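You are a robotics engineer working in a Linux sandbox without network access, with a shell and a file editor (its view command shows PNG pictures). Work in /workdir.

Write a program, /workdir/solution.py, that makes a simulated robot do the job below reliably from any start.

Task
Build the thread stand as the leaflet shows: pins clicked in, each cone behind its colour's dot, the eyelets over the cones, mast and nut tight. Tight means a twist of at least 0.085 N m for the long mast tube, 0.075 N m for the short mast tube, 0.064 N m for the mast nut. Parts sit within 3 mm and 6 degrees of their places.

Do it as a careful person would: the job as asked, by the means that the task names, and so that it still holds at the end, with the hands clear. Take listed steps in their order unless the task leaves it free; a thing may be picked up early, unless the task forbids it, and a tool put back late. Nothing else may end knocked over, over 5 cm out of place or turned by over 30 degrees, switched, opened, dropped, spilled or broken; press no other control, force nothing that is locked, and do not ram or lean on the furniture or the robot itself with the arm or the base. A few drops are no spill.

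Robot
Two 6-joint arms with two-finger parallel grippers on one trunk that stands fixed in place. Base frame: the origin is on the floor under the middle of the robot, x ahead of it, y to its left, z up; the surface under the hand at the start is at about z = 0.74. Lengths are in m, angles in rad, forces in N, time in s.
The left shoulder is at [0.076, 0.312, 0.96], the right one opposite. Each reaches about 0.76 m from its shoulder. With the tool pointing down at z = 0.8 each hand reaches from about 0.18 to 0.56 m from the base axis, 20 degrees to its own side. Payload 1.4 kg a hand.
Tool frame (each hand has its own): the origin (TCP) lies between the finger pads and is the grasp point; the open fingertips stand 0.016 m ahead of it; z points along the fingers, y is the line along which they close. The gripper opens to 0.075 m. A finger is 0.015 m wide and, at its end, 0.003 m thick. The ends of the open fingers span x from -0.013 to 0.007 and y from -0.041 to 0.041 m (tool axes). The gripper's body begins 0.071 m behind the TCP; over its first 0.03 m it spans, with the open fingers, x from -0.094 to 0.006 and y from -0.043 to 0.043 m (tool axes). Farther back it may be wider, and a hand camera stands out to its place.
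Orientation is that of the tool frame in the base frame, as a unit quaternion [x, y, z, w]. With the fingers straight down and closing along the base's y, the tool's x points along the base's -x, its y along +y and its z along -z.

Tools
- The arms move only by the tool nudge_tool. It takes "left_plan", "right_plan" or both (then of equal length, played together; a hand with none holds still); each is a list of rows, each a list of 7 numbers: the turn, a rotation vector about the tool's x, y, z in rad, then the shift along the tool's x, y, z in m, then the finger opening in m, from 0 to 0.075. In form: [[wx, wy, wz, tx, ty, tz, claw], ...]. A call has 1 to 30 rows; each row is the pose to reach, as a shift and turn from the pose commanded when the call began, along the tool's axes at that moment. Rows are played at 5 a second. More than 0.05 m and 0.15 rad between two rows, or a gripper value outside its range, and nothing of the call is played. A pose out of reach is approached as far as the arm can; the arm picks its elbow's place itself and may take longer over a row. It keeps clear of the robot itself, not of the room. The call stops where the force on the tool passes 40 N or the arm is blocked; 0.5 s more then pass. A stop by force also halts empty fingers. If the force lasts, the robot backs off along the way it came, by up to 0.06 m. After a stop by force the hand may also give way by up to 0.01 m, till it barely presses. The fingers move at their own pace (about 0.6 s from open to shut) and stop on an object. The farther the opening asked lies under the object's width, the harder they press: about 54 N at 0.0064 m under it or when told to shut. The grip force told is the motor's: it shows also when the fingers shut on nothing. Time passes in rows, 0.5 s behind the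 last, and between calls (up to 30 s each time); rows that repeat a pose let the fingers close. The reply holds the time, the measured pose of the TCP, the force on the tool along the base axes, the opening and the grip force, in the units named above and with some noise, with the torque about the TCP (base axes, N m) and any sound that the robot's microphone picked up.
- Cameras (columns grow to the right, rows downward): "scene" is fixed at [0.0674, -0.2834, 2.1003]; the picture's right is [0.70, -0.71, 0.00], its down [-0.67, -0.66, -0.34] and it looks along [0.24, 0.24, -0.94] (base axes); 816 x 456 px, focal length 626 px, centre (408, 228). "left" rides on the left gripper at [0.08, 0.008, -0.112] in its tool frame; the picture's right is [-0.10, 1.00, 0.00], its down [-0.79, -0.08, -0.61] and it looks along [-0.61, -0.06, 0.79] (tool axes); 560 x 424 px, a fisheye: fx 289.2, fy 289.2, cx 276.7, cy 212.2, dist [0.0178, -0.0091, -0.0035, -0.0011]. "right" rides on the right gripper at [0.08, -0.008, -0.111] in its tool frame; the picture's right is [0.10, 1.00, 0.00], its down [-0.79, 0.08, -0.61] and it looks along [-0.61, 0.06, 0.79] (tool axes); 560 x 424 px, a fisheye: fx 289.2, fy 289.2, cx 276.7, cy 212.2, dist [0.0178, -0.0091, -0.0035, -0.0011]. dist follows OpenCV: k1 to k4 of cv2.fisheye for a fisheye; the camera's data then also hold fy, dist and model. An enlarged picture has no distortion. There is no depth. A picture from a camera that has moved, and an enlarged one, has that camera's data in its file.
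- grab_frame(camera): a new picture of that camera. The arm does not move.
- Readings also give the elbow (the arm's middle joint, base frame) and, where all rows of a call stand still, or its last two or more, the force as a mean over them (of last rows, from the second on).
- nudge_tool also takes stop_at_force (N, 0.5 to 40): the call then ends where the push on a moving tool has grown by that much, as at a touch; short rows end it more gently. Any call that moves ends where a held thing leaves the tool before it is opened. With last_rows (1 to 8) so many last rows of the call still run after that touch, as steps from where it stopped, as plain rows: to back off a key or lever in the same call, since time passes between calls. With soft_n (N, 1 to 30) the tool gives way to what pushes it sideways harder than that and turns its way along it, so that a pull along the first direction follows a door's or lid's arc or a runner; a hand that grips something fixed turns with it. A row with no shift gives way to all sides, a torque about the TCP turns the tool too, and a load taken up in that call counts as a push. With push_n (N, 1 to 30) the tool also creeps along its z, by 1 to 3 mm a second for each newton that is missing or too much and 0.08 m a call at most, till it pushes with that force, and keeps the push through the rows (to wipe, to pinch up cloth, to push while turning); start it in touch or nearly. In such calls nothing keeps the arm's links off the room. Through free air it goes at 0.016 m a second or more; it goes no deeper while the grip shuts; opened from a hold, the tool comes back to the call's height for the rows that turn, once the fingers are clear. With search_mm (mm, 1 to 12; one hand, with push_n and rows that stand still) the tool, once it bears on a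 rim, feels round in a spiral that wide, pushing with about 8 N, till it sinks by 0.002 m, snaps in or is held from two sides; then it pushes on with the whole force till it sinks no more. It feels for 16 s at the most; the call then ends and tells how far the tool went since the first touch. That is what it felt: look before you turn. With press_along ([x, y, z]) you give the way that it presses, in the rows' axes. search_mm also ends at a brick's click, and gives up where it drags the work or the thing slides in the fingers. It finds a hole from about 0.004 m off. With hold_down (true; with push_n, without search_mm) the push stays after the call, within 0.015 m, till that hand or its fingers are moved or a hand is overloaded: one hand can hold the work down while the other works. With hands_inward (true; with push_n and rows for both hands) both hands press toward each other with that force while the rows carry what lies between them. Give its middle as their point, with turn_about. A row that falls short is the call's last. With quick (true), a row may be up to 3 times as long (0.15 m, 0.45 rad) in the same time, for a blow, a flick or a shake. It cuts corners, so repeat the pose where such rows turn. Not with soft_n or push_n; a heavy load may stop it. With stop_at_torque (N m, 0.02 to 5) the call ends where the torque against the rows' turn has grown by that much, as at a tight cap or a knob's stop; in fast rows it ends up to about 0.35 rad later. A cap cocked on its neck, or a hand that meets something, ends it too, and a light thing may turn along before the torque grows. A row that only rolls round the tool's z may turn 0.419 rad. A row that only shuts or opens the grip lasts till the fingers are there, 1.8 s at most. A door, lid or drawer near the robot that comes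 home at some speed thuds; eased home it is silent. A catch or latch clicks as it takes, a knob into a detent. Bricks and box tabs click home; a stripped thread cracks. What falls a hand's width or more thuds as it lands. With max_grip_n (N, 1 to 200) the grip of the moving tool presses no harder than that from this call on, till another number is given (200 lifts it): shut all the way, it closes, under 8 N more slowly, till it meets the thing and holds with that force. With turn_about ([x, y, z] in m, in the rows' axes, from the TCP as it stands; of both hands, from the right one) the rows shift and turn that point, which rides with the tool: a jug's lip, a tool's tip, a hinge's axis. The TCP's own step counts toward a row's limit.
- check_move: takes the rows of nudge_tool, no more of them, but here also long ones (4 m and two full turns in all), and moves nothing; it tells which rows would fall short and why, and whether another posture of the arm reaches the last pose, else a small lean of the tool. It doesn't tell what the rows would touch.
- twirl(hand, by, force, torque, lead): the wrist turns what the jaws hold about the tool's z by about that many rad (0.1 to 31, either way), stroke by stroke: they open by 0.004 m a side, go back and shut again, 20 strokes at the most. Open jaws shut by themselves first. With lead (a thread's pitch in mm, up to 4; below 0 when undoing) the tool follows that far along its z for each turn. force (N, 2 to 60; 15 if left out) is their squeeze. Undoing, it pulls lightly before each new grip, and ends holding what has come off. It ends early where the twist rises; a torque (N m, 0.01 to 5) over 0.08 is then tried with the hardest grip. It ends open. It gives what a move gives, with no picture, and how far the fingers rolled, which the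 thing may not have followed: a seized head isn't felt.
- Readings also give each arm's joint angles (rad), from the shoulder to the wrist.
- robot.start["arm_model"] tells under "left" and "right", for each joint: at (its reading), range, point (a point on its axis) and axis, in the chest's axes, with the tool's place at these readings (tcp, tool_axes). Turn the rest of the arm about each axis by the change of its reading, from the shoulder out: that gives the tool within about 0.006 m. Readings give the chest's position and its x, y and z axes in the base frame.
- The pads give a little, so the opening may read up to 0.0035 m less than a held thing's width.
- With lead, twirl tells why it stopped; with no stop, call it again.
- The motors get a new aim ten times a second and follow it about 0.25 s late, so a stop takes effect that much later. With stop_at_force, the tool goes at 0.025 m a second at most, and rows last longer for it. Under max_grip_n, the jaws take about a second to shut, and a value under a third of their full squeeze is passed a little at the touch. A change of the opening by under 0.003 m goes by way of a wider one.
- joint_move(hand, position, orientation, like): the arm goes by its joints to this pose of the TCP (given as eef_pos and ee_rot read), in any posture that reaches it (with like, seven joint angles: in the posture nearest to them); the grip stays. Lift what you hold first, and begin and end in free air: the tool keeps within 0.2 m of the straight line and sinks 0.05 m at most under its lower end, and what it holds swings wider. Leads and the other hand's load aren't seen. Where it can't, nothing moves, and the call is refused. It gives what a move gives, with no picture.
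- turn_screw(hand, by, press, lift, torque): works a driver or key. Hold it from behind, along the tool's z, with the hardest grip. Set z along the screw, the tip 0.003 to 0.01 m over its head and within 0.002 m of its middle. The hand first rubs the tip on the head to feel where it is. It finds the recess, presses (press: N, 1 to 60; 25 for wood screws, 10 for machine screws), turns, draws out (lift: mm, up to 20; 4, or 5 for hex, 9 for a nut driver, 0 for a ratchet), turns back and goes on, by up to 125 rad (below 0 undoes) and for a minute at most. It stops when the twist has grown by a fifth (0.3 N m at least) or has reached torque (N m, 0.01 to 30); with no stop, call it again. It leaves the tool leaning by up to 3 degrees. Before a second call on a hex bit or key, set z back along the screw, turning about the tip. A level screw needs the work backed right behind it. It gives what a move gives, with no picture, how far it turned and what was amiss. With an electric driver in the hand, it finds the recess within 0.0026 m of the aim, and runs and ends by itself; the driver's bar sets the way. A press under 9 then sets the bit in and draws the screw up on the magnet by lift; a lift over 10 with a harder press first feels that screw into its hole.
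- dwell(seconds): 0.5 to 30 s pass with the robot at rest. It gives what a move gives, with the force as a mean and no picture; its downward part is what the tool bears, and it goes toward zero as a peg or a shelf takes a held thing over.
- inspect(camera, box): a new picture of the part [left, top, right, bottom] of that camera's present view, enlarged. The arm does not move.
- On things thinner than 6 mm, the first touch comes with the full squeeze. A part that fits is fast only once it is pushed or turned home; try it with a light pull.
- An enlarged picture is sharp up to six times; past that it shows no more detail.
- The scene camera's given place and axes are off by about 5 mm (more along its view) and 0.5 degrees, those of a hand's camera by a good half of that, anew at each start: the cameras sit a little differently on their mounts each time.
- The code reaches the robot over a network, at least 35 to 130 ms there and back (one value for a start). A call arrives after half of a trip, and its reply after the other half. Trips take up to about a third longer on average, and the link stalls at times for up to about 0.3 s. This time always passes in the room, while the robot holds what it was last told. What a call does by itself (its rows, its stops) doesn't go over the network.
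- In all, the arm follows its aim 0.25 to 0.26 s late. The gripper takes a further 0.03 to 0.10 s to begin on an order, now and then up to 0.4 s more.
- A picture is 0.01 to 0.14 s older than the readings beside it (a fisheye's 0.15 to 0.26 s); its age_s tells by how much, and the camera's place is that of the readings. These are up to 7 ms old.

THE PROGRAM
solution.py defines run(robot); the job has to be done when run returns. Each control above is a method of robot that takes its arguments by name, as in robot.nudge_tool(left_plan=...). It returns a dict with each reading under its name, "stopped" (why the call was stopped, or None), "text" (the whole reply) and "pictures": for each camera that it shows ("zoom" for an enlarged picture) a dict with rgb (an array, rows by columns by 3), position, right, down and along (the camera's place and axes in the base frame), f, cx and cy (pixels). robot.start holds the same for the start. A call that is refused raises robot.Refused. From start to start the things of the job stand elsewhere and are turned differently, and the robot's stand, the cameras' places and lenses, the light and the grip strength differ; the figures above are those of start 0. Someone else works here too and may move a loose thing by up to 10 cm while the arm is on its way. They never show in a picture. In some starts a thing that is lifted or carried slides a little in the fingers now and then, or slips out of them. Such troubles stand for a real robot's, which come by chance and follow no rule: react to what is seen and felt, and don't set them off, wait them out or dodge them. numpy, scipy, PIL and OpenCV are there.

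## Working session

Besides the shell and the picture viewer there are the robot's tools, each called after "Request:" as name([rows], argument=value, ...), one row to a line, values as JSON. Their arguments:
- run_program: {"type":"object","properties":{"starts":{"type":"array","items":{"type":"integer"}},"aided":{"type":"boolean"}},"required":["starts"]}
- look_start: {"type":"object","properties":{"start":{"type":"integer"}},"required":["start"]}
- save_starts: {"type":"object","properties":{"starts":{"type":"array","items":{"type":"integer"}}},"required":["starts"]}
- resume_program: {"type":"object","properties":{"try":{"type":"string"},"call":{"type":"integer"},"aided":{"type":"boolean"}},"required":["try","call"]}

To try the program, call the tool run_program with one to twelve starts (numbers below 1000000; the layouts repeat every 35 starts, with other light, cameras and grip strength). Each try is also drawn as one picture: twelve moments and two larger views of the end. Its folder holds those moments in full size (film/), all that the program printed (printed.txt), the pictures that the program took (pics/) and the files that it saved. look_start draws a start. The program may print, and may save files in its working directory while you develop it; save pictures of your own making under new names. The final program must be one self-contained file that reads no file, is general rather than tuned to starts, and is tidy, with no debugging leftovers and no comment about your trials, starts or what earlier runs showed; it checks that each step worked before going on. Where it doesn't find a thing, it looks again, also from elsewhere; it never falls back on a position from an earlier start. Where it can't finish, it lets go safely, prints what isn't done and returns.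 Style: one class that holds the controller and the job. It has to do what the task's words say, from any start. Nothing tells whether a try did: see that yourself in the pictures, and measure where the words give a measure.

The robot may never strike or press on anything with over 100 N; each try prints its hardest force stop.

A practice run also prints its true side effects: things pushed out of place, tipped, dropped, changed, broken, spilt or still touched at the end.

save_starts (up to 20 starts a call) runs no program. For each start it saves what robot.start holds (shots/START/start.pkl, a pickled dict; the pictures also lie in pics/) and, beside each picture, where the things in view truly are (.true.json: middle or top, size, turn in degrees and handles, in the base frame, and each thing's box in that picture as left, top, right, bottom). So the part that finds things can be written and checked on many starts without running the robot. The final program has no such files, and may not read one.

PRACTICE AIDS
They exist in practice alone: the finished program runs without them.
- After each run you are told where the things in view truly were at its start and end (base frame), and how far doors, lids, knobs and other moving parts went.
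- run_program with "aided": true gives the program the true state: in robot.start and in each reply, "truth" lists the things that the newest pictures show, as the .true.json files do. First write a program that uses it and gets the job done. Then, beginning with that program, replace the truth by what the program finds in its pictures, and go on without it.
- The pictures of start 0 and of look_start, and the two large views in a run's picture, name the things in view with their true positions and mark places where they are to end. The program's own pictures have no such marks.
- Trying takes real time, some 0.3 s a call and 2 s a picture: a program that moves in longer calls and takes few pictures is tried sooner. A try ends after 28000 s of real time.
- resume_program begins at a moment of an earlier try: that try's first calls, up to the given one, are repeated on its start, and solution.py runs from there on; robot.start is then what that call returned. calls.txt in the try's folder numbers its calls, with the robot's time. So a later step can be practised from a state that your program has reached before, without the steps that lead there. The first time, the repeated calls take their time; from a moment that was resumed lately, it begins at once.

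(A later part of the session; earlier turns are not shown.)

```bash
cd /workdir && cat src/d_finding.py; cat dev.py
```

```text
# ---------------------------------------------------------------- finding parts in pictures

HUES = {'yellow': (0.22, -1.15), 'green': (-0.55, -0.48), 'red': (1.15, 0.0), 'blue': (-0.47, 0.36)}


def layer(view, name):
    """A map of a view: its lightness, its glints, the run of its edges, its dark things or those of a colour."""
    if name not in view.maps:
        light = np.log(cv2.GaussianBlur(np.float32(view.rgb), (0, 0), 0.7) + 12)
        hue = light[..., ::2] - light[..., 1:2]
        if name == 'light':
            value = light.mean(axis=2)
        elif name == 'glint':
            specks = cv2.morphologyEx(light.mean(axis=2), cv2.MORPH_TOPHAT, cv2.getStructuringElement(cv2.MORPH_ELLIPSE, (9, 9)))
            value = cv2.GaussianBlur(cv2.dilate(np.tanh(specks / 0.2), np.ones((3, 3), np.uint8)), (0, 0), 1.0)
        elif name == 'grain':
            down, right = np.gradient(light, axis=(0, 1))
            moments = np.stack([right ** 2 - down ** 2, 2 * right * down, right ** 2 + down ** 2], axis=2).mean(axis=3)
            moments = cv2.GaussianBlur(moments, (0, 0), 1.2)
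            value = moments[..., :2] / (moments[..., 2:] + 0.012 ** 2)
        elif name == 'dark':
            value = -2 * light.max(axis=2) - 3 * np.maximum(np.linalg.norm(hue, axis=2) - 0.25, 0)
        else:
            share = hue @ [1, 1j] / complex(*HUES[name])
            value = np.clip(2.5 * (share.real - 1.5 * np.abs(share.imag)) - 0.5, 0, 1)
        view.maps[name] = np.float32(value)
    return view.maps[name]


def without(view, pieces, before=None):
    """A view with some convex pieces, given by their corners, left out of what it shows; or only those before a point."""
    free, eye = np.ones_like(view.free), view.pose[:3, 3]
    for corners in pieces:
        corners = corners[(corners - eye) @ view.pose[:3, 2] > 0.01]
        if len(corners) > 2 and (before is None or np.linalg.norm((corners.mean(axis=0) - eye)[:2]) < np.linalg.norm((before - eye)[:2])):
            cv2.fillConvexPoly(free, cv2.convexHull(np.int32(np.rint(project(view, corners)))), 0)
    return Record(**{**vars(view), 'free': view.free * cv2.erode(free, np.ones((3, 3), np.uint8))})


def shown(view, points):
    """Whether a view shows these points near enough to tell anything about them."""
    sight = points - view.pose[:3, 3]
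    free = sample(view.free, project(view, points).reshape(-1, 1, 2)).reshape(points.shape[:-1])
    return (free > 0.99) & (np.linalg.norm(sight, axis=-1) < view.reach) & (sight @ view.pose[:3, 2] > 0.04)


def nearest_views(views, point, most):
    return sorted((view for view in views if shown(view, point[None])[0]), key=lambda view: np.linalg.norm(view.pose[:3, 3] - point))[:most]


def pooled(views, points, measure):
    """The mean of a measure over the views that show each point. What only one view speaks for counts little."""
    values, weights = np.zeros((2, len(views) + 1, len(points)))
    for k, view in enumerate(views):
        rows = np.flatnonzero(shown(view, points))
        if len(rows):
            values[k, rows], weights[k, rows] = measure(view, rows)
            weights[k] *= np.minimum(0.3 / np.linalg.norm(points - view.pose[:3, 3], axis=1), 1.5)
    weights[(values * weights).argmax(axis=0), np.arange(len(points))] *= 0.3
    return (values * weights).sum(axis=0) / (weights.sum(axis=0) + 0.3)


def circle(count, radius=1.0):
    angles = np.arange(count) * 2 * np.pi / count
    return radius * np.c_[np.cos(angles), np.sin(angles), 0 * angles]


def peaks(points, votes, spacing, least, most):
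    """The numbers of the points with most votes, each some way off the ones before."""
    found, votes = [], votes.copy()
    while len(found) < most and votes.max(initial=0) > least:
        found.append(int(np.argmax(votes)))
        votes[np.linalg.norm(points - points[found[-1]], axis=1) < spacing] = 0
    return found


def blob_votes(views, name, points, inner, outer):
    """How much each point looks like the middle of a dark or coloured blob whose size lies between two radii."""
    def measure(view, rows):
        middle = project(view, points[rows])[:, None]
        scale = view.f / np.linalg.norm(points[rows] - view.pose[:3, 3], axis=1)[:, None, None]
        within = sample(layer(view, name), middle + scale * circle(6, inner)[:, :2]).mean(axis=1)
        round_it = np.sort(sample(layer(view, name), middle + scale * circle(12, outer)[:, :2]), axis=1)[:, 7]
        return np.clip(within - round_it, 0, 1), 1
    return pooled(views, points, measure)


def rod_scores(shape, frames, views):
    """How well the two sides of a rod's shaft and the glint of its tip show, for each of many poses."""
    lines = carry(frames, np.linspace(0.017, shape.shaft[0] - 0.004, 7)[:, None] * UP)
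    tips = carry(frames, (shape.height - 0.002) * UP)

    def sides(view, rows):
        pixels = project(view, lines[rows])
        run = pixels[:, -1] - pixels[:, 0]
        normal = unit(run[:, ::-1] * [1, -1])
        half = (shape.shaft[1] * view.f / np.linalg.norm(lines[rows] - view.pose[:3, 3], axis=2))[..., None] * normal[:, None]
        double = np.c_[normal[:, 0] ** 2 - normal[:, 1] ** 2, 2 * normal[:, 0] * normal[:, 1]][:, None]
        one, two = ((sample(layer(view, 'grain'), pixels + sign * half) * double).sum(axis=2) for sign in (1, -1))
        free = sample(view.free, pixels)
        value = ((0.25 * (one + two) + 0.5 * np.minimum(one, two)) * free).sum(axis=1) / (free.sum(axis=1) + 1e-6)
        return np.maximum(value, 0), free.mean(axis=1) * np.minimum(np.linalg.norm(run, axis=1) / 30, 1)

    def tip(view, rows):
        return sample(layer(view, 'glint'), project(view, tips[rows, None]))[:, 0], 1

    return np.sqrt(pooled(views, lines[:, 3], sides) * pooled(views, tips, tip))


def silhouette_scores(shape, name, frames, views):
    """How well a round shape's silhouette parts something dark or coloured from the ground, for each of many poses."""
    corners = carry(frames, shape.hull)

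    def measure(view, rows):
        pixels = project(view, corners[rows])
        hull = np.take_along_axis(pixels, (pixels @ circle(16)[:, :2].T).argmax(axis=1)[..., None], axis=1)
        sides = np.roll(hull, -1, axis=1) - hull
        rim = np.concatenate([hull + share * sides for share in (0.25, 0.75)], axis=1)
        outward = np.tile(unit(sides[..., ::-1] * [1, -1]), (1, 2, 1))
        step = np.clip(0.0018 * view.f / np.linalg.norm(corners[rows, 0] - view.pose[:3, 3], axis=1), 1.6, 4)[:, None, None]
        beyond, within, deep = (sample(layer(view, name), places) for places in (
            rim + step * outward, rim - step * outward, 0.5 * (rim + pixels.mean(axis=1, keepdims=True))))
        lengths = np.tile(np.linalg.norm(sides, axis=2), (1, 2))
        weights = lengths * sample(view.free, rim + step * outward)
        value = 0.6 * np.tanh(1.5 * (within - beyond)) + 0.4 * np.tanh(1.5 * (deep - beyond))
        return (value * weights).sum(axis=1) / (weights.sum(axis=1) + 1e-6), weights.sum(axis=1) / lengths.sum(axis=1)
    return pooled(views, carry(frames, shape.middle), measure)


def bore_scores(shape, frames, views):
    """How well the dark bore shows in the end that faces the camera, for each of many poses."""
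    def measure(view, rows):
        facing = (unit(view.pose[:3, 3] - frames[rows, :3, 3]) * frames[rows, :3, 2]).sum(axis=1)
        low, high = (np.vstack([circle(4, 0.4 * radius), circle(8, radius + 0.0014)]) + height * UP
                     for radius, height in zip(shape.bores, (0, shape.height)))
        points = np.where(facing[:, None, None] > 0, carry(frames[rows], high), carry(frames[rows], low))
        light = sample(layer(view, 'light'), project(view, points))
        return np.tanh((np.sort(light[:, 4:], axis=1)[:, :5].mean(axis=1) - light[:, :4].mean(axis=1)) / 0.25), facing ** 2
    return pooled(views, carry(frames, shape.middle), measure)


def resting(shape, places, axes):
    """Poses of a round shape that touches the ground, its middle over some places and its axis along some ways."""
    places, axes = np.broadcast_arrays(places, unit(axes))
    across = unit(np.cross([0.01, 1, 0.013], axes))
    turns = np.stack([across, np.cross(axes, across), axes], axis=-1)
    frames = pose(places - turns @ shape.middle, turns)
    points = carry(frames, shape.cloud)
    return shifted(frames, (ground_at(points) - points[..., 2]).max(axis=-1)[..., None] * UP)


def improve(shape, score, place, axis, spread, lean):
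    """Improves a resting pose by trying ever smaller changes of its place and of its axis."""
    random = np.random.default_rng(0)
    best = np.r_[place, axis]
    for size in (1, 0.6, 0.35, 0.2):
        tries = best + size * random.normal(size=(150, 6)) * [spread, spread, 0, lean, lean, lean]
        best = tries[np.argsort(score(resting(shape, tries[:, :3], tries[:, 3:])))[-6:]].mean(axis=0)
    frame = resting(shape, best[:3], best[3:])
    return Record(frame=frame, score=score(frame[None])[0])


def blob_poses(shape, name, views, place):
    """The likely poses of a dark or coloured round part near a place. Any but the upright one has to fit clearly better."""
    def score(frames):
        return 0.75 * silhouette_scores(shape, name, frames, views) + 0.25 * bore_scores(shape, frames, views)

    standing = improve(shape, score, place, UP, 0.006, 0)
    places = carry(standing.frame, shape.middle) + np.random.default_rng(0).normal(size=(40, 3)) * 0.004
    axes = np.vstack([circle(count, np.sin(tilt)) + np.cos(tilt) * UP
                      for tilt, count in ((0.3, 8), (0.55, 8), (np.pi / 2 + shape.taper, 20), (np.pi, int(shape.taper > 0)))])
    scores = score(resting(shape, places, axes[:, None]).reshape(-1, 4, 4)).reshape(len(axes), -1)
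    others = [improve(shape, score, places[scores[k].argmax()], axes[k], 0.002, 0.1) for k in peaks(axes, scores.max(axis=1), 0.45, 0, 4)]
    level = np.ptp(ground_at(carry(standing.frame, shape.hull))) == 0
    return [standing] + [Record(frame=one.frame, score=one.score - 0.03) for one in others if one.frame[2, 2] < 0.98 or not level]


def find_blobs(kind, name, views, cells, known, most):
    """The likeliest poses of cones of a colour, or of dark holders or nuts."""
    shape = SHAPES[kind]
    radius, points = shape.corners[:, 0].max(), cells + 0.4 * shape.height * UP
    votes = blob_votes([without(view, known) for view in views], name, points, 0.35 * radius, max(1.5 * radius, 0.6 * shape.height))
    return [one for k in peaks(points, votes, 1.8 * radius, 0.3, most)
            for one in blob_poses(shape, name, [without(view, known, points[k]) for view in nearest_views(views, points[k], 8)], points[k])]


def find_rods(kind, views, cells, known, most):
    """The likeliest poses of standing pins or tubes."""
    shape, found = SHAPES[kind], []
    for k in peaks(cells, rod_scores(shape, pose(cells), [without(view, known) for view in views]), 0.012, 0.2, most):
        near = [without(view, known, cells[k]) for view in nearest_views(views, cells[k] + shape.middle, 8)]
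        rod = improve(shape, lambda frames: rod_scores(shape, frames, near), cells[k], UP, 0.003, 0)
        fit = fit_shape(shape, rod.frame, [(view, []) for view in near], slides(0.0015, 0.0015, 0.001) + tilts(0.015, 0.015))
        found.append(Record(frame=fit.frame, score=0.9 * np.sqrt(rod.score * fit.share)))
    return found


def find_arm(views, cells, known):
    """The likeliest poses of the guide arm, from the colours of its eyelets and the outline of its bar."""
    views, points, found = [without(view, known) for view in views], cells[cells[:, 2] < 0] + 0.015 * UP, []
    spots_of = [points[peaks(points, blob_votes(views, colour, points, 0.004, 0.012), 0.02, 0.05, 4)] for colour in COLOURS]
    for a, b in itertools.combinations(range(4), 2):
        for one, two in itertools.product(spots_of[a], spots_of[b]):
            scale = complex(*(two - one)[:2]) / complex(*(EYELETS[b] - EYELETS[a])[:2])
            turn = about(2, np.angle(scale))
            frame = pose((one + two - turn @ (EYELETS[a] + EYELETS[b])) / 2, turn)
            if abs(abs(scale) - 1) < 0.1 and all(max(np.divide(apart(frame, old.frame), (0.008, 0.1))) > 1 for old in found):
                fit = fit_shape(SHAPES['arm'], frame, [(view, []) for view in nearest_views(views, frame[:3, 3], 5)],
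                                slides(0.003, 0.003, 0.005) + tilts(0, 0, 0.04))
                found.append(Record(frame=fit.frame, score=fit.share))
    return found


def find_leaflet(views):
    """The pose of the leaflet's lower edge, from the line of shadow under it; None where that does not show."""
    xs, ys = np.arange(0.1, 0.3, 0.002), np.arange(-0.42, 0.42, 0.004)
    points = np.stack(np.meshgrid(xs, ys, [TABLE]), axis=-1).reshape(-1, 3)

    def measure(view, rows):
        light = sample(layer(view, 'light'), project(view, points[rows, None] + np.outer([0, -0.009, 0.006], [1, 0, 0])))
        return np.clip((light[:, 1:].min(axis=1) - light[:, 0]) / 0.06, 0, 1), 1

    shadow = np.float32(pooled(views, points, measure)).reshape(len(ys), len(xs))
    x, y, turn = np.mgrid[0.13:0.23:0.003, -0.16:0.16:0.008, -0.3:0.3:0.015].reshape(3, -1)
    frames = pose(np.c_[x, y, np.full(len(x), TABLE)], about(2, turn))
    edges = (carry(frames, np.outer(np.linspace(-0.21, 0.21, 50), [0, 1, 0]))[..., :2] - [xs[0], ys[0]]) / [0.002, 0.004]
    scores = np.concatenate([sample(shadow, some).mean(axis=1) for some in np.array_split(edges, 4)])
    return frames[scores.argmax()] if scores.max() > 0.25 else None
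import pickle,time,sys,traceback,copy
import numpy as np
from core import *
import core
np.set_printoptions(precision=4,suppress=True,linewidth=200)
KIND={'cone holder':'holder','overlock cone':'cone','thread guide arm':'arm','spool pin':'pin','long mast tube':'long tube','short mast tube':'short tube','mast nut':'nut'}
def mm(v): return np.round(np.asarray(v)*1000,1)
def slim(v):
    d={k:x for k,x in v.__dict__.items() if k not in('maps','rgb','free')}; d['whole']=hasattr(v,'free')
    return d
def logged(cls):
    class Dev(cls):
        def __init__(s,robot,resume=None):
            s.log=[]; s.shots=[]; s.calls=0; s.truth=[]
            if resume:
                s.__dict__.update(pickle.load(open('/workdir/runs/'+resume+'.pkl','rb'))); s.robot=robot
                if 'left_eef_pos' in robot.start: s.reply=robot.start
                for k,a in s.arms.items():
                    if max(np.divide(apart(a.aim,s.read(k)),(0.008,0.08)))>1: print('resync',k,apart(a.aim,s.read(k))); a.aim=s.read(k)
            else:
                super().__init__(robot); s.start0={k:v for k,v in robot.start.items()}
                lt=[t for t in robot.start.get('truth',[]) if t['name']=='long mast tube']
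                s.O=np.array([lt[0]['centre'][0]-0.045,lt[0]['centre'][1]+0.18,0.769]) if lt else None
        def call(s,name,**a):
            r=super().call(name,**a); s.calls+=1; s.log.append((name,a,{k:v for k,v in r.items() if k!='pictures'}))
            if r.get('truth'): s.truth=r['truth']
            if r.get('stopped') and 'torque grew' not in r['stopped']: print('   !! call',s.calls,'t',r.get('t'),r['stopped'][:200])
            for l in r['text'].split('\n'):
                if 'out of reach' in l: print('   !! call',s.calls,l[:220])
            if r.get('heard'): print('   heard',r['heard'],'call',s.calls)
            return r
        def take(s,side,box=None):
            v=super().take(side,box); v.n=s.calls; v.truth=s.truth
            v.state=copy.deepcopy(dict(parts=s.parts,plate=s.plate,held={k:[i for i,p in enumerate(s.parts) if p is a.held] for k,a in s.arms.items()})); v.reply={k:x for k,x in s.reply.items() if k not in('pictures','text','truth')}
            s.shots.append(slim(v)); return v
        def tr(s,part,frame):
            c=[t for t in s.truth if KIND.get(t['name'])==part.kind]
            if not c or s.O is None: return ''
            m=carry(frame,SHAPES[part.kind].middle); t=min(c,key=lambda t:np.linalg.norm(np.array(t['centre'])-s.O-m))
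            return 'TRUE %s tilt %d yaw %d'%(mm(np.array(t['centre'])-s.O-m),t['tilt'],t['yaw'])
        PEEK=False
        def peek(s,side,part):
            if s.PEEK:
                F=s.frame_of(part); s.sight(side,part,F,[F[:3,3]-0.012*UP]); print('   peek',s.calls,mm(carry(F,SHAPES[part.kind].middle)),s.tr(part,F))
        def cheat_stock(s):
            views=[]
            for side in SIDES: s.park(OTHER[side]); views+=s.calibrate(side)
            views=s.survey(table_cells(0.04),views,times=2,learn=True); edge=find_leaflet(views)
            if edge is not None: s.leaflet=carry(edge,LEAFLET/1000)
            import fake
            s.T=s.start0['truth']; roots={k:a.root for k,a in s.arms.items()}; lf=s.leaflet
            s.T=max([s.start0['truth']]+[v['truth'] for v in s.shots],key=len); fake.stock(s,0,0); s.leaflet=lf
            for k,a in s.arms.items(): a.root=roots[k]
        def stocked(s):
            print('STOCK t',s.reply['t'],'cpu',round(time.process_time()),'leaflet',mm(s.leaflet[:2,:2]).tolist())
            for p in s.parts[1:]: print('   ',p.kind,p.colour or '',mm(p.frame[:3,3]),p.frame[:3,2].round(2),s.tr(p,p.frame))
            s.checkpoint('e0')
        def checkpoint(s,name):
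            for a in s.arms.values(): a.masks.clear()
            pickle.dump({k:v for k,v in s.__dict__.items() if k not in('robot','log','shots')},open(name+'.pkl','wb')); print('CHECKPOINT',name,'call',s.calls,'t',s.reply['t'],'cpu',round(time.process_time()))
        def dump(s):
            pickle.dump(dict(start=s.start0,log=s.log,views=s.shots,parts=s.parts,arms={k:{a:b for a,b in v.__dict__.items() if a not in('lens','masks')} for k,v in s.arms.items()}),open('log.pkl','wb'))
    return Dev
def session(robot,fn,resume=None):
    b=logged(ThreadStandBuilder)(robot,resume)
    f=open('out.txt','w',buffering=1); sys.stdout=f
    try: fn(b)
    except Exception: traceback.print_exc(file=f)
    finally: b.dump(); f.close(); sys.stdout=sys.__stdout__
```

```bash
cd /workdir && cat src/c_shapes.py
```

```text
# ---------------------------------------------------------------- shapes (given in mm, kept in m)

def turned(profile, at=(0, 0)):
    """A convex piece turned about z from (height, radius) pairs: its corners, finely and coarsely."""
    def corners(count, swell):
        angles = np.arange(count) * 2 * np.pi / count
        return np.array([[at[0] + swell * r * np.cos(a), at[1] + swell * r * np.sin(a), z] for z, r in profile for a in angles])
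    ends = (profile[0], profile[-1])
    fine, slope = corners(40, 1.0), (ends[1][1] - ends[0][1]) / (ends[1][0] - ends[0][0])
    bulge = max(r - ends[0][1] - slope * (z - ends[0][0]) for z, r in profile)
    profile = [(z, r + bulge) for z, r in ends]
    return fine, corners(12, 1.02)


def block(xs, ys, zs):
    return (np.array(list(itertools.product(xs, ys, zs)), float),) * 2


def blade(profile, angle):
    """A thin upright plate through the z axis, from (height, radius) pairs."""
    return (np.array([(x, y, z) for z, r in profile for x in (-r, r) for y in (-0.8, 0.8)]) @ about(2, angle),) * 2


def faces_of(corners):
    """The planes that bound a convex piece, always fourteen of them."""
    planes = ConvexHull(np.asarray(corners, float) / 1000).equations
    return np.resize(planes[np.unique(planes.round(4) + 0.0, axis=0, return_index=True)[1]], (14, 4))


def shape_of(*pieces, **more):
    """A shape's solid pieces, and points along its edges with the two faces that meet there."""
    edges = []
    for number, (corners, _) in enumerate(pieces):
        hull = ConvexHull(corners / 1000)
        for a, neighbours in enumerate(hull.neighbors):
            for b in neighbours[neighbours > a]:
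                one, two = hull.equations[[a, b], :3]
                if one @ two < 0.9999:
                    start, end = hull.points[np.intersect1d(hull.simplices[a], hull.simplices[b])]
                    count = max(1, round(np.linalg.norm(end - start) / 0.002))
                    edges += [[*start + (end - start) * (k + 0.5) / count, *unit(end - start), *one, *two, number,
                               np.linalg.norm(end - start) / count] for k in range(count)]
    edges, corners = np.array(edges), np.vstack([piece[0] for piece in pieces]) / 1000
    cloud = edges[np.unique(np.rint(edges[:, :3] / 0.006), axis=0, return_index=True)[1], :3]
    return Record(cloud=cloud, points=edges[:, :3], along=edges[:, 3:6], faces=(edges[:, 6:9], edges[:, 9:12]), piece=edges[:, 12].astype(int),
                  lengths=edges[:, 13], solids=np.array([faces_of(piece[1]) for piece in pieces]), corners=corners,
                  pieces=[piece[1] / 1000 for piece in pieces],
                  middle=(corners.min(axis=0) + corners.max(axis=0)) / 2, span=np.ptp(corners, axis=0), height=corners[:, 2].max(), **more)


def round_hull(*profile):
    """What a round part's silhouette is made from: its two widest rings, and how much it tapers."""
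    (low, wide), (high, narrow) = profile
    rings = [(1.017 * r * np.cos(a), 1.017 * r * np.sin(a), z) for z, r in profile for a in np.arange(12) * np.pi / 6]
    return {'hull': np.array(rings) / 1000, 'taper': np.arctan2(wide - narrow, high - low)}


EYELETS = HOLES + [-0.045, 0, 0.007]
SHAPES = {
    'stud': shape_of(turned([(0, 5), (13, 5), (14, 4)]), shade=0),
    'rest': shape_of(turned([(0, 11), (16, 11)]), shade=0),
    'long tube': shape_of(turned([(0, 8.4), (115, 8.4)]), turned([(115, 3.8), (125.7, 3.8), (127, 2.8)]),
                          shade=0, shaft=(0.115, 0.0084), taper=0.0),
    'short tube': shape_of(turned([(0, 7), (80, 7)]), turned([(80, 2.8), (102.7, 2.8), (104, 2)]),
                           shade=0, shaft=(0.08, 0.007), taper=0.0),
    'pin': shape_of(turned([(0, 2.8), (1.2, 4), (11, 4)]), turned([(11, 7.5), (14, 7.5)]), turned([(14, 4), (95.2, 4), (97, 2.2)]),
                    shade=0, shaft=(0.095, 0.004), taper=0.043),
    'holder': shape_of(turned([(0, 19), (2, 19)]), *(blade([(2, 18.8), (33.7, 15)], k * np.pi / 4) for k in range(4)),
                       shade=1, finned=True, bores=(0.0045, 0.0045), **round_hull((0, 19), (34, 14.4))),
    'cone': shape_of(turned([(0, 22), (6, 22)]), turned([(6, 25), (9, 26), (87, 18.5), (90, 16.5)]),
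                     turned([(90, 12), (100, 11)]), shade=0, bores=(0.0195, 0.009), **round_hull((7, 26), (88, 18))),
    'nut': shape_of(turned([(0, 10), (2, 12), (13, 12), (14, 11)]), shade=1, bores=(0.003, 0.003), **round_hull((0.5, 11.8), (13.7, 11.8))),
    'arm': shape_of(turned([(0, 9), (14, 9)]), block((-6, 6), (-108, -6), (3, 11)), block((-6, 6), (6, 108), (3, 11)),
                    *(turned([(5.5, 6), (8.5, 6)], at) for at in EYELETS[:, :2] * 1000), shade=0),
}
STUD = np.array([0.045, 0.0, 0.0])


def solids_at(solids, frame):
    normals = solids[..., :3] @ frame[:3, :3].T
    return np.concatenate([normals, solids[..., 3:] - normals @ frame[:3, 3:]], axis=-1)


def outside(solids, points):
    """How far points lie outside the nearest of some solids (negative: inside)."""
    heights = solids[..., :3] @ points.reshape(-1, 3).T + solids[..., 3:]
    return heights.max(axis=1).min(axis=0).reshape(points.shape[:-1])


BOARD, TABLE = -0.018, -0.029
BENCH = shape_of(block((-190, 110), (-320, 320), (-29, -18)), block((-48, 58), (-136, 136), (-18, 0)))
GROUND = np.vstack([BENCH.solids, [faces_of(block((-900, 900), (-900, 900), (-200, -29))[0])]])
WALL = faces_of(block((-900, 900), (630, 900), (-200, 900))[0])
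ANY_LEAFLET = np.array([(x + z / 2, y, z) for x in (150, 500) for y in (-330, 320) for z in (-29, 260)])
LEAFLET = np.array([(x, y, z) for x, z in ((-5, 0), (152, 260), (200, 260), (200, 0)) for y in (-220, 220)], float)
UNSEEN = faces_of(block((-240, 200), (-600, 600), (-200, 113))[0])
TRUNK = shape_of(block((-300, 157), (-450, 450), (770, 862)), *(turned([(862, 42), (1000, 42)], (60, y)) for y in (-300, 300))).solids


def ground_at(places):
    """The height of the plate, the board or the table under some places."""
    x, y = np.asarray(places)[..., 0], np.abs(np.asarray(places)[..., 1])
    return np.where((np.abs(x - 0.005) < 0.053) & (y < 0.136), 0, np.where((np.abs(x + 0.04) < 0.15) & (y < 0.32), BOARD, TABLE))


def table_cells(step, middle=(0, 0), radius=1.0):
    """A grid of places on the ground, over the part of the table that the hands work on."""
    places = np.mgrid[-0.23:0.171:step, -0.44:0.481:step].reshape(2, -1).T
    places = places[np.linalg.norm(places - middle[:2], axis=1) < radius]
    return np.c_[places, ground_at(places)]


def wedge(*sections):
    """The corners of a piece of a finger, from sections given as (z, back edge, thickness)."""
    return np.array([(x, y, z) for z, back, thick in sections for x in (7, back) for y in (0, thick)], float)


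FINGER = [wedge((16, -7, 3.5), (-15, -30, 10)), wedge((-15, -30, 10), (-35, -64, 28)), wedge((-35, -64, 28), (-45, -92, 30), (-56, -92, 30))]
BODY = [block(*spans)[0] for spans in (((-94, 7), (-48, 48), (-55, -90)), ((-74, -14), (-30, 30), (-90, -200)),
                                       ((-14, 70), (-12, 12), (-112, -135)), ((66, 100), (-22, 22), (-104, -140)))]
FINGERTIPS = shape_of(*[((wedge((17, -6.4, 2.3), (-14, -29.5, 8.2)).clip(None, [6, 99, 99]) + [-1, 38.5, 0]) * [1, sign, 1],) * 2
                        for sign in (1, -1)], shade=1)
FINGERTIPS.lengths[FINGERTIPS.points[:, 2] < -0.0135] = 0


HAND_BALLS = np.array([(0, 0, -5, 45), (-20, 22, -55, 40), (-20, -22, -55, 40), (-65, 22, -60, 40), (-65, -22, -60, 40),
                       (-44, 0, -120, 35), (-44, 0, -160, 35), (20, 0, -123, 20), (50, 0, -123, 20), (83, 0, -122, 25)]) / 1000


@functools.lru_cache(maxsize=None)
def gripper_at(gap_mm):
    pieces = [(piece + [0, gap_mm / 2, 0]) * [1, sign, 1] for piece in FINGER for sign in (1, -1)] + BODY
    return Record(solids=np.array([faces_of(piece) for piece in pieces]), corners=np.vstack(pieces) / 1000)


def gripper(gap):
    """The fingers and the gripper's body in the tool's frame, as solids and as their corners."""
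    return gripper_at(int(round(gap * 1000)))


def blocked(solids, eye, points, swell, through=1.0):
    """Which solids stand between the eye and each point (through above 1: also behind it)."""
    start = solids[..., :3] @ eye + solids[..., 3] - swell
    rate = np.einsum('skd,nd->nsk', solids[..., :3], points - eye)
    cross = -start / np.where(np.abs(rate) < 1e-9, 1e-9, rate)
    enter = np.where(rate <= -1e-9, cross, 0).max(axis=2)
    return enter < np.minimum(np.where(rate > -1e-9, cross, through).min(axis=2), through)


def unhidden(lens, camera, solids):
    """A mask of the pixels that see past some solids."""
    height, width = lens.rgb.shape[:2]
    pixels = np.mgrid[1.5:height:4, 1.5:width:4][::-1].transpose(1, 2, 0)
    hidden = blocked(solids, camera[:3, 3], carry(camera, local_rays(lens, pixels.reshape(-1, 2))), 0.003).any(axis=1)
    mask = in_picture(lens, pixels, 5) & ~hidden.reshape(pixels.shape[:2])
    return cv2.resize(np.float32(mask), (width, height), interpolation=cv2.INTER_NEAREST)


# ---------------------------------------------------------------- fitting outlines to pictures

def outline(shape, frame, view, screens):
    """A shape's outline where the view shows it: points, pixels, and the outward direction there."""
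    eye = carry(inverse(frame), view.pose[:3, 3])
    sight = eye - shape.points
    keep = np.flatnonzero(((sight * shape.faces[0]).sum(axis=1) > 0) != ((sight * shape.faces[1]).sum(axis=1) > 0))
    own = blocked(shape.solids, eye, shape.points[keep], 0.0003, 3.0)
    own[np.arange(len(keep)), shape.piece[keep]] = False
    keep = keep[~own.any(axis=1)]
    points = carry(frame, shape.points[keep])
    pixels = project(view, points)
    along = project(view, points + 0.001 * shape.along[keep] @ frame[:3, :3].T) - pixels
    outward = project(view, points + 0.001 * (shape.faces[0] + shape.faces[1])[keep] @ frame[:3, :3].T) - pixels
    normals = unit(along[:, ::-1] * [1, -1])
    normals *= np.sign((normals * outward).sum(axis=1, keepdims=True))
    scale = view.f / np.linalg.norm(sight[keep], axis=1)
    weights = np.minimum(np.linalg.norm(along, axis=1) * shape.lengths[keep] * 1000 / np.maximum(3, 0.002 * scale), 1)
    shown = in_picture(view, pixels, 6) & ((points - view.pose[:3, 3]) @ view.pose[:3, 2] > 0.02)
    if hasattr(view, 'free'):
        shown &= sample(view.free, pixels[None])[0] > 0.99
    if len(screens) and shown.any():
        shown[shown] = ~blocked(screens, view.pose[:3, 3], points[shown], 0.0012, 0.985).any(axis=1)
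    return Record(points=points[shown], pixels=pixels[shown], normals=normals[shown], weights=weights[shown], scale=scale[shown])


def edge_strength(view, pixels, normals, reach, shade):
    """How much of an edge lies at each half pixel along the normals, from 0 to 1.
    With shade 1 only edges that grow brighter outward count."""
    offsets = np.arange(-2 * reach - 2, 2 * reach + 3) / 2
    line = pixels[:, None] + normals[:, None] * offsets[:, None]
    side = normals[:, None, ::-1] * [1, -1]
    strip = np.log(sum(sample(view.rgb, line + k * side) for k in (-1, 0, 1)) / 3 + 25)
    slope = gaussian_filter1d(strip, 1.6 if view.bend is not None else 2.4, axis=1, order=1, mode='nearest')[:, 2:-2] * 2
    size = np.sqrt((slope ** 2).mean(axis=2) + 3 * slope.var(axis=2))
    if shade:
        size *= slope.mean(axis=2) * shade > 0
    ridge = np.maximum(size - gaussian_filter1d(size, 3, axis=1, mode='nearest'), 0)
    return ridge / (0.008 + cv2.dilate(ridge, np.ones((1, 9), np.uint8))) * np.tanh(size / (0.12 if shade else 0.05)) ** 0.5


def best_shift(strength, slopes, weights, search):
    """The parameters (in units of their spreads) that lay most outline points on edges.
    slopes tells by how many pixels each of them moves each point along its normal."""
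    rows, half = np.arange(len(strength)), strength.shape[1] // 2
    offsets = (np.arange(strength.shape[1]) - half) / 2
    count, starts = slopes.shape[1], np.zeros((1, slopes.shape[1]))
    if search:
        spread = np.linalg.norm(slopes, axis=1).mean()
        wide = cv2.dilate(strength, np.ones((1, 2 * int(1 + spread / 4) + 1), np.uint8))
        tries = np.random.default_rng(0).normal(size=(3000, count)) * np.linspace(0.2, 1.3, 3000)[:, None]
        cells = np.clip(np.rint(2 * tries @ slopes.T).astype(int) + half, 0, 2 * half)
        order = np.argsort(0.5 * (tries ** 2).sum(axis=1) - wide[rows, cells] @ weights)
        for shift in tries[order[:60]]:
            if len(starts) < 7 and np.abs((starts - shift) @ slopes.T).mean(axis=1).min() > 1 + spread / 6:
                starts = np.vstack([starts, shift])
    best = None
    for shift in starts:
        for width in (3, 2, 1.5, 1, 1, 0.8, 0.8) if search else (1.5, 1, 1, 0.8, 0.8, 0.8):
            due = slopes @ shift
            pull = strength * np.exp(-0.5 * ((offsets - due[:, None]) / width) ** 2)
            mass = pull.sum(axis=1) + 1e-9
            trust = weights * mass / (mass + 0.7)
            grip = slopes.T @ (slopes * trust[:, None]) / width ** 2 + np.eye(count)
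            target = due + 1.4 * (pull @ offsets / mass - due)
            shift = np.linalg.solve(grip, slopes.T @ (trust * target) / width ** 2)
        hits = (strength * (np.abs(offsets - (slopes @ shift)[:, None]) < 0.8)).max(axis=1)
        score = hits @ weights - 0.5 * shift @ shift
        if best is None or score > best.score:
            best = Record(shift=shift, score=score, share=hits @ weights / weights.sum(), grip=grip)
    return best


def fit_outline(shape, frame, sights, moves):
    moves = np.array(moves, float)
    best = Record(frame=frame, share=0.0, seen=0.0, score=0.0)
    for search in (True, False):
        middle, parts = carry(frame, shape.middle), []
        for view, screens in sights:
            line = outline(shape, frame, view, screens)
            if line.weights.sum() > 3:
                moved = line.points + 0.01 * (moves[:, None, :3] + np.cross(moves[:, None, 3:], line.points - middle))
                line.slopes = (100 * (project(view, moved) - line.pixels) * line.normals).sum(axis=2).T
                parts.append((view, line))
        if not parts:
            return best
        slopes = np.vstack([np.c_[line.slopes, np.outer(line.scale * (0.0005 if shape.shade else 0.0002), np.eye(len(parts))[k])]
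                            for k, (_, line) in enumerate(parts)])
        reach = int(np.clip(2.5 * np.linalg.norm(slopes, axis=1).max(), 6, 70)) if search else 6
        strength = np.vstack([edge_strength(view, line.pixels, line.normals, reach, shape.shade) for view, line in parts])
        weights = np.concatenate([line.weights for _, line in parts])
        best = best_shift(strength, slopes, weights, search)
        step = best.shift[:len(moves)] @ moves
        frame = pose(middle + step[:3], spin(step[3:])) @ pose(-middle) @ frame
        best.frame, best.seen = frame, weights.sum()
    return best


def fit_shape(shape, frame, sights, moves):
    """Fits a shape's pose to views. sights holds (view, solids that may hide it); moves holds the ways
    the pose may be off, each a shift and a turn about the shape's middle of a likely size.
    Gives the pose, the share of the outline that lies on edges, and how much outline was seen."""
    if not hasattr(shape, 'finned'):
        return fit_outline(shape, frame, sights, moves)
    fit = max((fit_outline(shape, frame @ pose(turn=about(2, angle)), sights, [*moves, [0, 0, 0, *0.06 * frame[:3, 2]]])
               for angle in np.arange(5) * 9 * DEG), key=lambda one: one.score)
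    fit.frame = pointed(frame, fit.frame[:3, 3], fit.frame[:3, 2])
    return fit


def redirected(view, seen, due):
    """A view turned a little, so that what it shows at one point comes to lie at another."""
    eye = view.pose[:3, 3]
    return Record(**{**vars(view), 'pose': pose(eye, spin(np.cross(unit(seen - eye), unit(due - eye))) @ view.pose[:3, :3])})


def fit_views(shape, frame, sights, moves):
    """Fits a shape's pose to views that need not quite agree: they are first turned to meet at its middle."""
    fits, middle = [fit_shape(shape, frame, [sight], moves) for sight in sights], carry(frame, shape.middle)
    if len(fits) < 2:
        return fits[0] if fits else Record(frame=frame, share=0.0, seen=0.0)
    seen = np.array([carry(fit.frame, shape.middle) for fit in fits])
    ways = unit(seen - [view.pose[:3, 3] for view, _ in sights])
    grips = np.array([(np.eye(3) - np.outer(way, way)) * fit.share ** 3 for way, fit in zip(ways, fits)])
    step = np.linalg.solve(grips.sum(axis=0) + 0.005 * np.eye(3), np.einsum('nij,nj->i', grips, seen - middle))
    sights = [(redirected(view, point, middle + step), screens) for (view, screens), point in zip(sights, seen)]
    return fit_shape(shape, shifted(frame, step), sights, np.array(moves) * [0.3, 0.3, 0.3, 1, 1, 1])


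def slides(*sizes):
    return [[*np.eye(3)[k] * size, 0, 0, 0] for k, size in enumerate(sizes) if size]


def tilts(*sizes):
    return [[0, 0, 0, *np.eye(3)[k] * size] for k, size in enumerate(sizes) if size]
```

```bash
cd /workdir && cat src/a_geom.py; cat fake.py; cat dry.py
```

```text
"""Builds the thread stand with two soft arms and their hand cameras.

Everything is worked out in the frame of the stand's base plate: the origin is the middle of
the row of holes, on the plate's top; x points away from the dots and z up.
"""
import functools
import itertools
from types import SimpleNamespace as Record

import cv2
import numpy as np
from scipy.optimize import least_squares
from scipy.ndimage import gaussian_filter1d
from scipy.spatial import ConvexHull
from scipy.spatial.distance import cdist
from scipy.spatial.transform import Rotation

SIDES = ('left', 'right')
OTHER = {'left': 'right', 'right': 'left'}
SIGN = {'left': 1, 'right': -1}
UP = np.array([0.0, 0.0, 1.0])
DEG = np.pi / 180
OPEN = 0.075


# ---------------------------------------------------------------- poses

def unit(v):
    v = np.asarray(v, float)
    return v / (np.linalg.norm(v, axis=-1, keepdims=True) + 1e-12)


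def spin(vector):
    return Rotation.from_rotvec(vector).as_matrix()


def spin_of(matrix):
    return Rotation.from_matrix(matrix).as_rotvec()


def about(axis, angle):
    """Rotation matrices about coordinate axis 0, 1 or 2, for any array of angles."""
    angle = np.asarray(angle, float)
    i, j = (axis + 1) % 3, (axis + 2) % 3
    out = np.zeros(angle.shape + (3, 3))
    out[..., axis, axis] = 1
    out[..., i, i] = out[..., j, j] = np.cos(angle)
    out[..., j, i] = np.sin(angle)
    out[..., i, j] = -out[..., j, i]
    return out


def pose(place=(0, 0, 0), turn=np.eye(3)):
    place, turn = np.asarray(place, float), np.asarray(turn, float)
    out = np.zeros(np.broadcast_shapes(place.shape[:-1], turn.shape[:-2]) + (4, 4))
    out[..., :3, :3], out[..., :3, 3], out[..., 3, 3] = turn, place, 1
    return out


def inverse(frame):
    turn = np.swapaxes(frame[..., :3, :3], -1, -2)
    return pose(-(turn @ frame[..., :3, 3:])[..., 0], turn)


def carry(frame, points):
    """Points given in a frame (or in a stack of frames), in that frame's parent."""
    points = np.asarray(points, float)
    if points.ndim == 1:
        return frame[..., :3, :3] @ points + frame[..., :3, 3]
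    return points @ np.swapaxes(frame[..., :3, :3], -1, -2) + frame[..., None, :3, 3]


def shifted(frame, by):
    return pose(frame[..., :3, 3] + by, frame[..., :3, :3])


def swung(frame, centre, angle):
    """A frame turned about the vertical through a point."""
    turn = about(2, angle)
    return pose(centre - turn @ centre, turn) @ frame


def pointed(frame, place, axis):
    """A frame moved to a place with its z along an axis, turned as little as that needs."""
    hinge = np.cross(frame[:3, 2], axis)
    return pose(place, spin(unit(hinge) * np.arctan2(np.linalg.norm(hinge), frame[:3, 2] @ axis)) @ frame[:3, :3])


def leaning(heading, lean):
    """Tool orientation: fingers down, then leaned toward a heading; they close level."""
    return about(2, heading) @ about(1, np.pi - np.asarray(lean))


def apart(a, b):
    """Distance and angle between two poses."""
    return (np.linalg.norm(a[..., :3, 3] - b[..., :3, 3], axis=-1),
            np.linalg.norm(spin_of(np.swapaxes(a[..., :3, :3], -1, -2) @ b[..., :3, :3]), axis=-1))


def between(a, b, shares):
    shares = np.asarray(shares, float)[:, None]
    turn = spin_of(b[:3, :3] @ a[:3, :3].T)
    return pose(a[:3, 3] + shares * (b[:3, 3] - a[:3, 3]), spin(shares * turn) @ a[:3, :3])


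# ---------------------------------------------------------------- the arm's links

def links_of(start, side):
    """Link lengths and joint limits, from the arm model put into its zero posture."""
    model, joints = start['arm_model'][side], [0, 1, 3, 4, 5, 6]
    at, limits, points, axes = (np.array(model[k], float)[joints] for k in ('at', 'range', 'point', 'axis'))
    zero = np.array([0, 0, 0, 0, np.pi / 2, 0])
    frame, where, ways = pose(start['chest position'], np.array(start['chest axes']).T), [], []
    for point, axis, angle in zip(points, unit(axes), zero - at):
        where.append(carry(frame, point))
        ways.append(frame[:3, :3] @ axis)
        turn = spin(axis * angle)
        frame = frame @ pose(point - turn @ point, turn)
    signs = np.sign([way[k] for way, k in zip(ways, (2, 1, 1, 1, 0, 2))])
    wrist = np.array([where[5][0], where[5][1], where[4][2]])
    flat = np.array([1, 0, 1])
    return Record(foot=np.array([*where[0][:2], where[1][2]]), shoulder=where[1][0] - where[0][0],
                  upper=(where[2] - where[1]) * flat, fore=(where[3] - where[2]) * flat,
                  neck=(wrist - where[3]) * flat, hand=carry(frame, model['tcp']) - wrist,
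                  limits=np.sort((limits - zero[:, None]) * signs[:, None], axis=1))


def forward(links, q, joints=False):
    """Tool poses for joint angles; with joints, also shoulder, elbow and both wrist points."""
    q = np.asarray(q, float)
    plane, pitch = about(2, q[..., 0]), np.cumsum(q[..., 1:4], axis=-1)
    chain = [links.foot + plane[..., 0] * links.shoulder]
    for k, link in enumerate((links.upper, links.fore, links.neck)):
        turn = plane @ about(1, pitch[..., k])
        chain.append(chain[-1] + turn @ link)
    turn = turn @ about(0, q[..., 4]) @ about(2, q[..., 5])
    tool = pose(chain[-1] + turn @ links.hand, turn)
    return (tool, np.stack(chain, axis=-2)) if joints else tool


def backward(links, tool):
    """Joint angles for tool poses, and the room left to the nearest limit (negative: out of reach)."""
    wrist = tool[..., :3, 3] - tool[..., :3, :3] @ links.hand - links.foot
    heading = np.arctan2(wrist[..., 1], wrist[..., 0])
    local = about(2, -heading) @ tool[..., :3, :3]
    pitch = np.arctan2(local[..., 0, 2], local[..., 2, 2]) % (2 * np.pi)
    wag = np.arcsin(np.clip(-local[..., 1, 2], -1, 1))
    roll = np.arctan2(local[..., 1, 0], local[..., 1, 1])
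    neck = about(1, pitch) @ links.neck
    out = np.hypot(wrist[..., 0], wrist[..., 1]) - links.shoulder - neck[..., 0]
    rise = wrist[..., 2] - neck[..., 2]
    a, b, span = np.linalg.norm(links.upper), np.linalg.norm(links.fore), np.hypot(out, rise)
    bend = np.arccos(np.clip((span ** 2 - a * a - b * b) / (2 * a * b), -1, 1))
    lift = np.arctan2(out, rise) - np.arctan2(b * np.sin(bend), a + b * np.cos(bend))
    upper, fore = (np.arctan2(link[0], link[2]) for link in (links.upper, links.fore))
    shoulder, elbow = lift - upper, bend - fore + upper
    q = np.stack([heading, shoulder, elbow, pitch - shoulder - elbow, wag, roll], axis=-1)
    room = np.minimum(q - links.limits[:, 0], links.limits[:, 1] - q).min(axis=-1)
    room = np.minimum(room, np.where(span < a + b, bend - 0.25, -0.25 + 5 * (a + b - span)))
    return q, np.minimum(room, 3 * (np.hypot(wrist[..., 0], wrist[..., 1]) - 0.1))


# ---------------------------------------------------------------- cameras

def to_pixels(view, local):
    """Pixels of points given in the camera's own axes."""
    if view.bend is None:
        return local[..., :2] / np.maximum(local[..., 2:], 1e-4) * view.f + view.centre
    off = np.hypot(local[..., 0], local[..., 1]) + 1e-12
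    angle = np.minimum(np.arctan2(off, local[..., 2]), 1.45)
    return local[..., :2] * (angle * np.polyval(view.bend, angle ** 2) / off * view.f)[..., None] + view.centre


def project(view, points):
    return to_pixels(view, (np.asarray(points) - view.pose[:3, 3]) @ view.pose[:3, :3])


def local_rays(view, pixels):
    flat = (np.asarray(pixels, float) - view.centre) / view.f
    if view.bend is None:
        return unit(np.concatenate([flat, np.ones_like(flat[..., :1])], axis=-1))
    off = angle = np.linalg.norm(flat, axis=-1, keepdims=True) + 1e-12
    for _ in range(6):
        angle = off / np.polyval(view.bend, angle ** 2)
    return np.concatenate([flat * np.sin(angle) / off, np.cos(angle)], axis=-1)


def rays(view, pixels):
    return local_rays(view, pixels) @ view.pose[:3, :3].T


def on_level(view, pixels, height):
    way = rays(view, pixels)
    return view.pose[:3, 3] + way * (height - view.pose[2, 3]) / np.minimum(way[..., 2:], -1e-3)


def in_picture(view, pixels, margin=3):
    size = np.array(view.rgb.shape[1::-1])
    inside = ((pixels > margin) & (pixels < size - 1 - margin)).all(axis=-1)
    return inside if view.bend is None else inside & (np.linalg.norm(pixels - view.centre, axis=-1) < view.f - margin)


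def sample(image, pixels):
    """An image's values at a two-dimensional array of pixels."""
    pixels = np.asarray(pixels, np.float32)
    if pixels.size == 0:
        return np.zeros(pixels.shape[:2] + image.shape[2:], np.float32)
    return np.float32(cv2.remap(image, pixels[..., 0], pixels[..., 1], cv2.INTER_LINEAR, borderMode=cv2.BORDER_REPLICATE))


def view_of(picture):
    axes = np.array([picture['right'], picture['down'], picture['along']], float).T
    bend = np.r_[np.asarray(picture['dist'])[::-1], 1] if picture.get('model') == 'fisheye' else None
    return Record(rgb=np.array(picture['rgb'], np.uint8), f=float(picture['f']), bend=bend, maps={}, reach=0.5,
                  centre=np.array([picture['cx'], picture['cy']], float) - 0.5,
                  told=pose(picture['position'], Rotation.from_matrix(axes).as_matrix()))
def mm(v): return np.round(np.asarray(v) * 1000, 1)  #DBG
# offline stand-in for planning checks: perfect arms, synthetic marks
from dev import *
import cam
def layout(s):
    T=cam.truth(s); lt=[t for t in T if t['name']=='long mast tube'][0]
    return T,np.array([lt['centre'][0]-0.045,lt['centre'][1]+0.18,0.769])
class Fake(ThreadStandBuilder):
    def __init__(s,n):
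        st=pickle.load(open(f'/workdir/shots/{n}/start.pkl','rb')); super().__init__(Record(start=st)); s.reply=dict(st); s.T,s.O=layout(n); s.t=0; s.pics=0
    def call(s,name,**a):
        if name=='nudge_tool':
            for side in SIDES:
                if side+'_plan' in a:
                    p=a[side+'_plan']; r=p[-1]; T=s.arms[side].aim@pose(r[3:6],spin(r[:3])); s.t+=0.5+0.2*len(p)
                    s.reply[side+'_eef_pos']=T[:3,3]; s.reply[side+'_ee_rot']=Rotation.from_matrix(T[:3,:3]).as_quat(); s.reply[side+'_finger_gap']=r[6]
            s.reply['stopped']=None; s.reply['text']=''
            return s.reply
    def take(s,side,box=None):
        arm=s.arms[side]; v=Record(**vars(arm.lens)); v.free=s.free_mask(side); v.side=side; v.gap=s.gap(side); v.q=backward(arm.links,s.read(side))[0]; s.pics+=1
        return s.place_view(v)
    def learn_from(s,v): s.arms[v.side].sightings.append(0); return s.place_view(v)
    def find_plate(s,side):
        old=core.plate_in; core.plate_in=lambda v,h:s.arms[side].root@pose(s.O)
        try: return super().find_plate(side)
        finally: core.plate_in=old
LYING={6:None,7:None,17:None}
def stock(b,n,lie=None):
    "fills in the parts from the truth"
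    b.searching=False
    for s in SIDES: b.arms[s].root=pose(-b.O)
    b.leaflet=carry(pose([0.15,-0.02,TABLE]),LEAFLET/1000)
    for t in b.T:
        if t['name'] not in KIND: continue
        k=KIND[t['name']]; c=np.array(t['centre'])-b.O; col=None; sh=SHAPES[k]
        if k=='cone': col=[['green','red'],['blue','yellow']][int(c[0]>-0.098)][int(c[1]<-0.222)]
        p=[p for p in b.parts if p.kind==k and p.frame is None and p.colour==col][0]
        if t['tilt']>60: ax=np.r_[np.cos(lie),np.sin(lie),-0.12]
        elif t['tilt']>5:
            d=np.array([-1,0,0]) if c[0]<-0.185 else np.array([0,1,0]); ax=d*np.sin(t['tilt']*DEG)+UP*np.cos(t['tilt']*DEG)
        else: ax=UP
        F=resting(sh,c,ax) if k!='arm' else pose(c-sh.middle); p.frame=shifted(F,c-carry(F,sh.middle))
    for p in b.parts[1:]:
        for place in HANDLING[p.kind].rests: p.home=p.frame; b.fixtures.append(carry(p.frame,[*place,0])*[1,1,0]+BOARD*UP+SHAPES['rest'].cloud)
import os; os.environ['OMP_NUM_THREADS']=os.environ['OPENBLAS_NUM_THREADS']='1'
from fake import *
import io,contextlib
cv2.setNumThreads(1)
core.fit_shape=lambda shape,frame,sights,moves:Record(frame=frame,share=0.6,seen=50,score=1)
core.measure_marks=lambda v,w:(list(w),project(v,MARKS[list(w)]))
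core.match_marks=lambda v:([],None)
class Dry(Fake):
    calls=0; strokes=0; cur=None
    def __init__(s,n,lie):
        super().__init__(n); s.robot=Record(Refused=KeyError); s.n=n; s.lie=lie; s.notes=[]
        for k in SIDES: s.reply[k+'_force']=s.reply[k+'_wrist_torque']=[0,0,0]
    def take_stock(s): stock(s,s.n,s.lie)
    def stocked(s): pass
    def find_again(s,part,place):
        s.notes.append('again')
        for k in SIDES: s.park(k,OPEN)
        if part.frame[2,2]>0.7: part.frame=resting(SHAPES[part.kind],carry(part.frame,SHAPES[part.kind].middle),UP)
    def keep_watch(s):
        for k in SIDES: s.park(k,OPEN)
    def peek(s,*a): pass
    def checkpoint(s,n): pass
    def tr(s,*a): return ''
    def fit_part(s,e): s.cur=e; s.strokes=0; super().fit_part(e)
    def look_at(s,sides,points,*a,**k):
        r=super().look_at(sides,points,*a,**k)
        if r is None: s.notes.append('nolook:%s%d'%(s.cur.name,len(sides)))
        return r
    def travel(s,side,goal,opening=None):
        r=super().travel(side,goal,opening)
        if not r: s.notes.append('noway:%s/%s'%(s.cur.name,sys._getframe(1).f_code.co_name))
        return r
    def plan(s,parts,e):
        p=super().plan(parts,e)
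        if p.stages: s.notes.append(('rough:' if p.rough else 'stage:')+e.name)
        return p
    def call(s,name,**a):
        r=super().call(name,**a); s.calls+=1; r['t']=round(s.t)
        for k in SIDES:
            if k+'_plan' in a:
                if r[k+'_finger_gap']==0: r[k+'_finger_gap']=HANDLING[s.cur.kind].width
                if s.cur and s.cur.kind=='pin': s.clicks+=1
                if 'stop_at_torque' in a:
                    s.strokes+=1
                    if s.strokes>4*HANDLING[s.cur.kind].thread.turns: r['stopped']='torque'
        return r
    def play(s,side,poses,opening=None,**o):
        if 'stop_at_torque' in o and s.strokes>=4*HANDLING[s.cur.kind].thread.turns-1: poses=poses[:1]
        return super().play(side,poses,opening,**o)
if __name__=='__main__':
  for a in sys.argv[1:]:
    n,lie=(a.split(':')+[0])[:2]; b=Dry(int(n),float(lie)*DEG); t0=time.process_time(); f=io.StringIO()
    try:
        with contextlib.redirect_stdout(f): b.build()
    finally: open('/tmp/dry_%s.txt'%a,'w').write(f.getvalue())
    print(a,'cpu %.0f t %.0f calls %d pics %d'%(time.process_time()-t0,b.t,b.calls,b.pics),b.notes,[l[:70] for l in f.getvalue().split('\n') if l.startswith(('Stopped','While'))],flush=True)
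```

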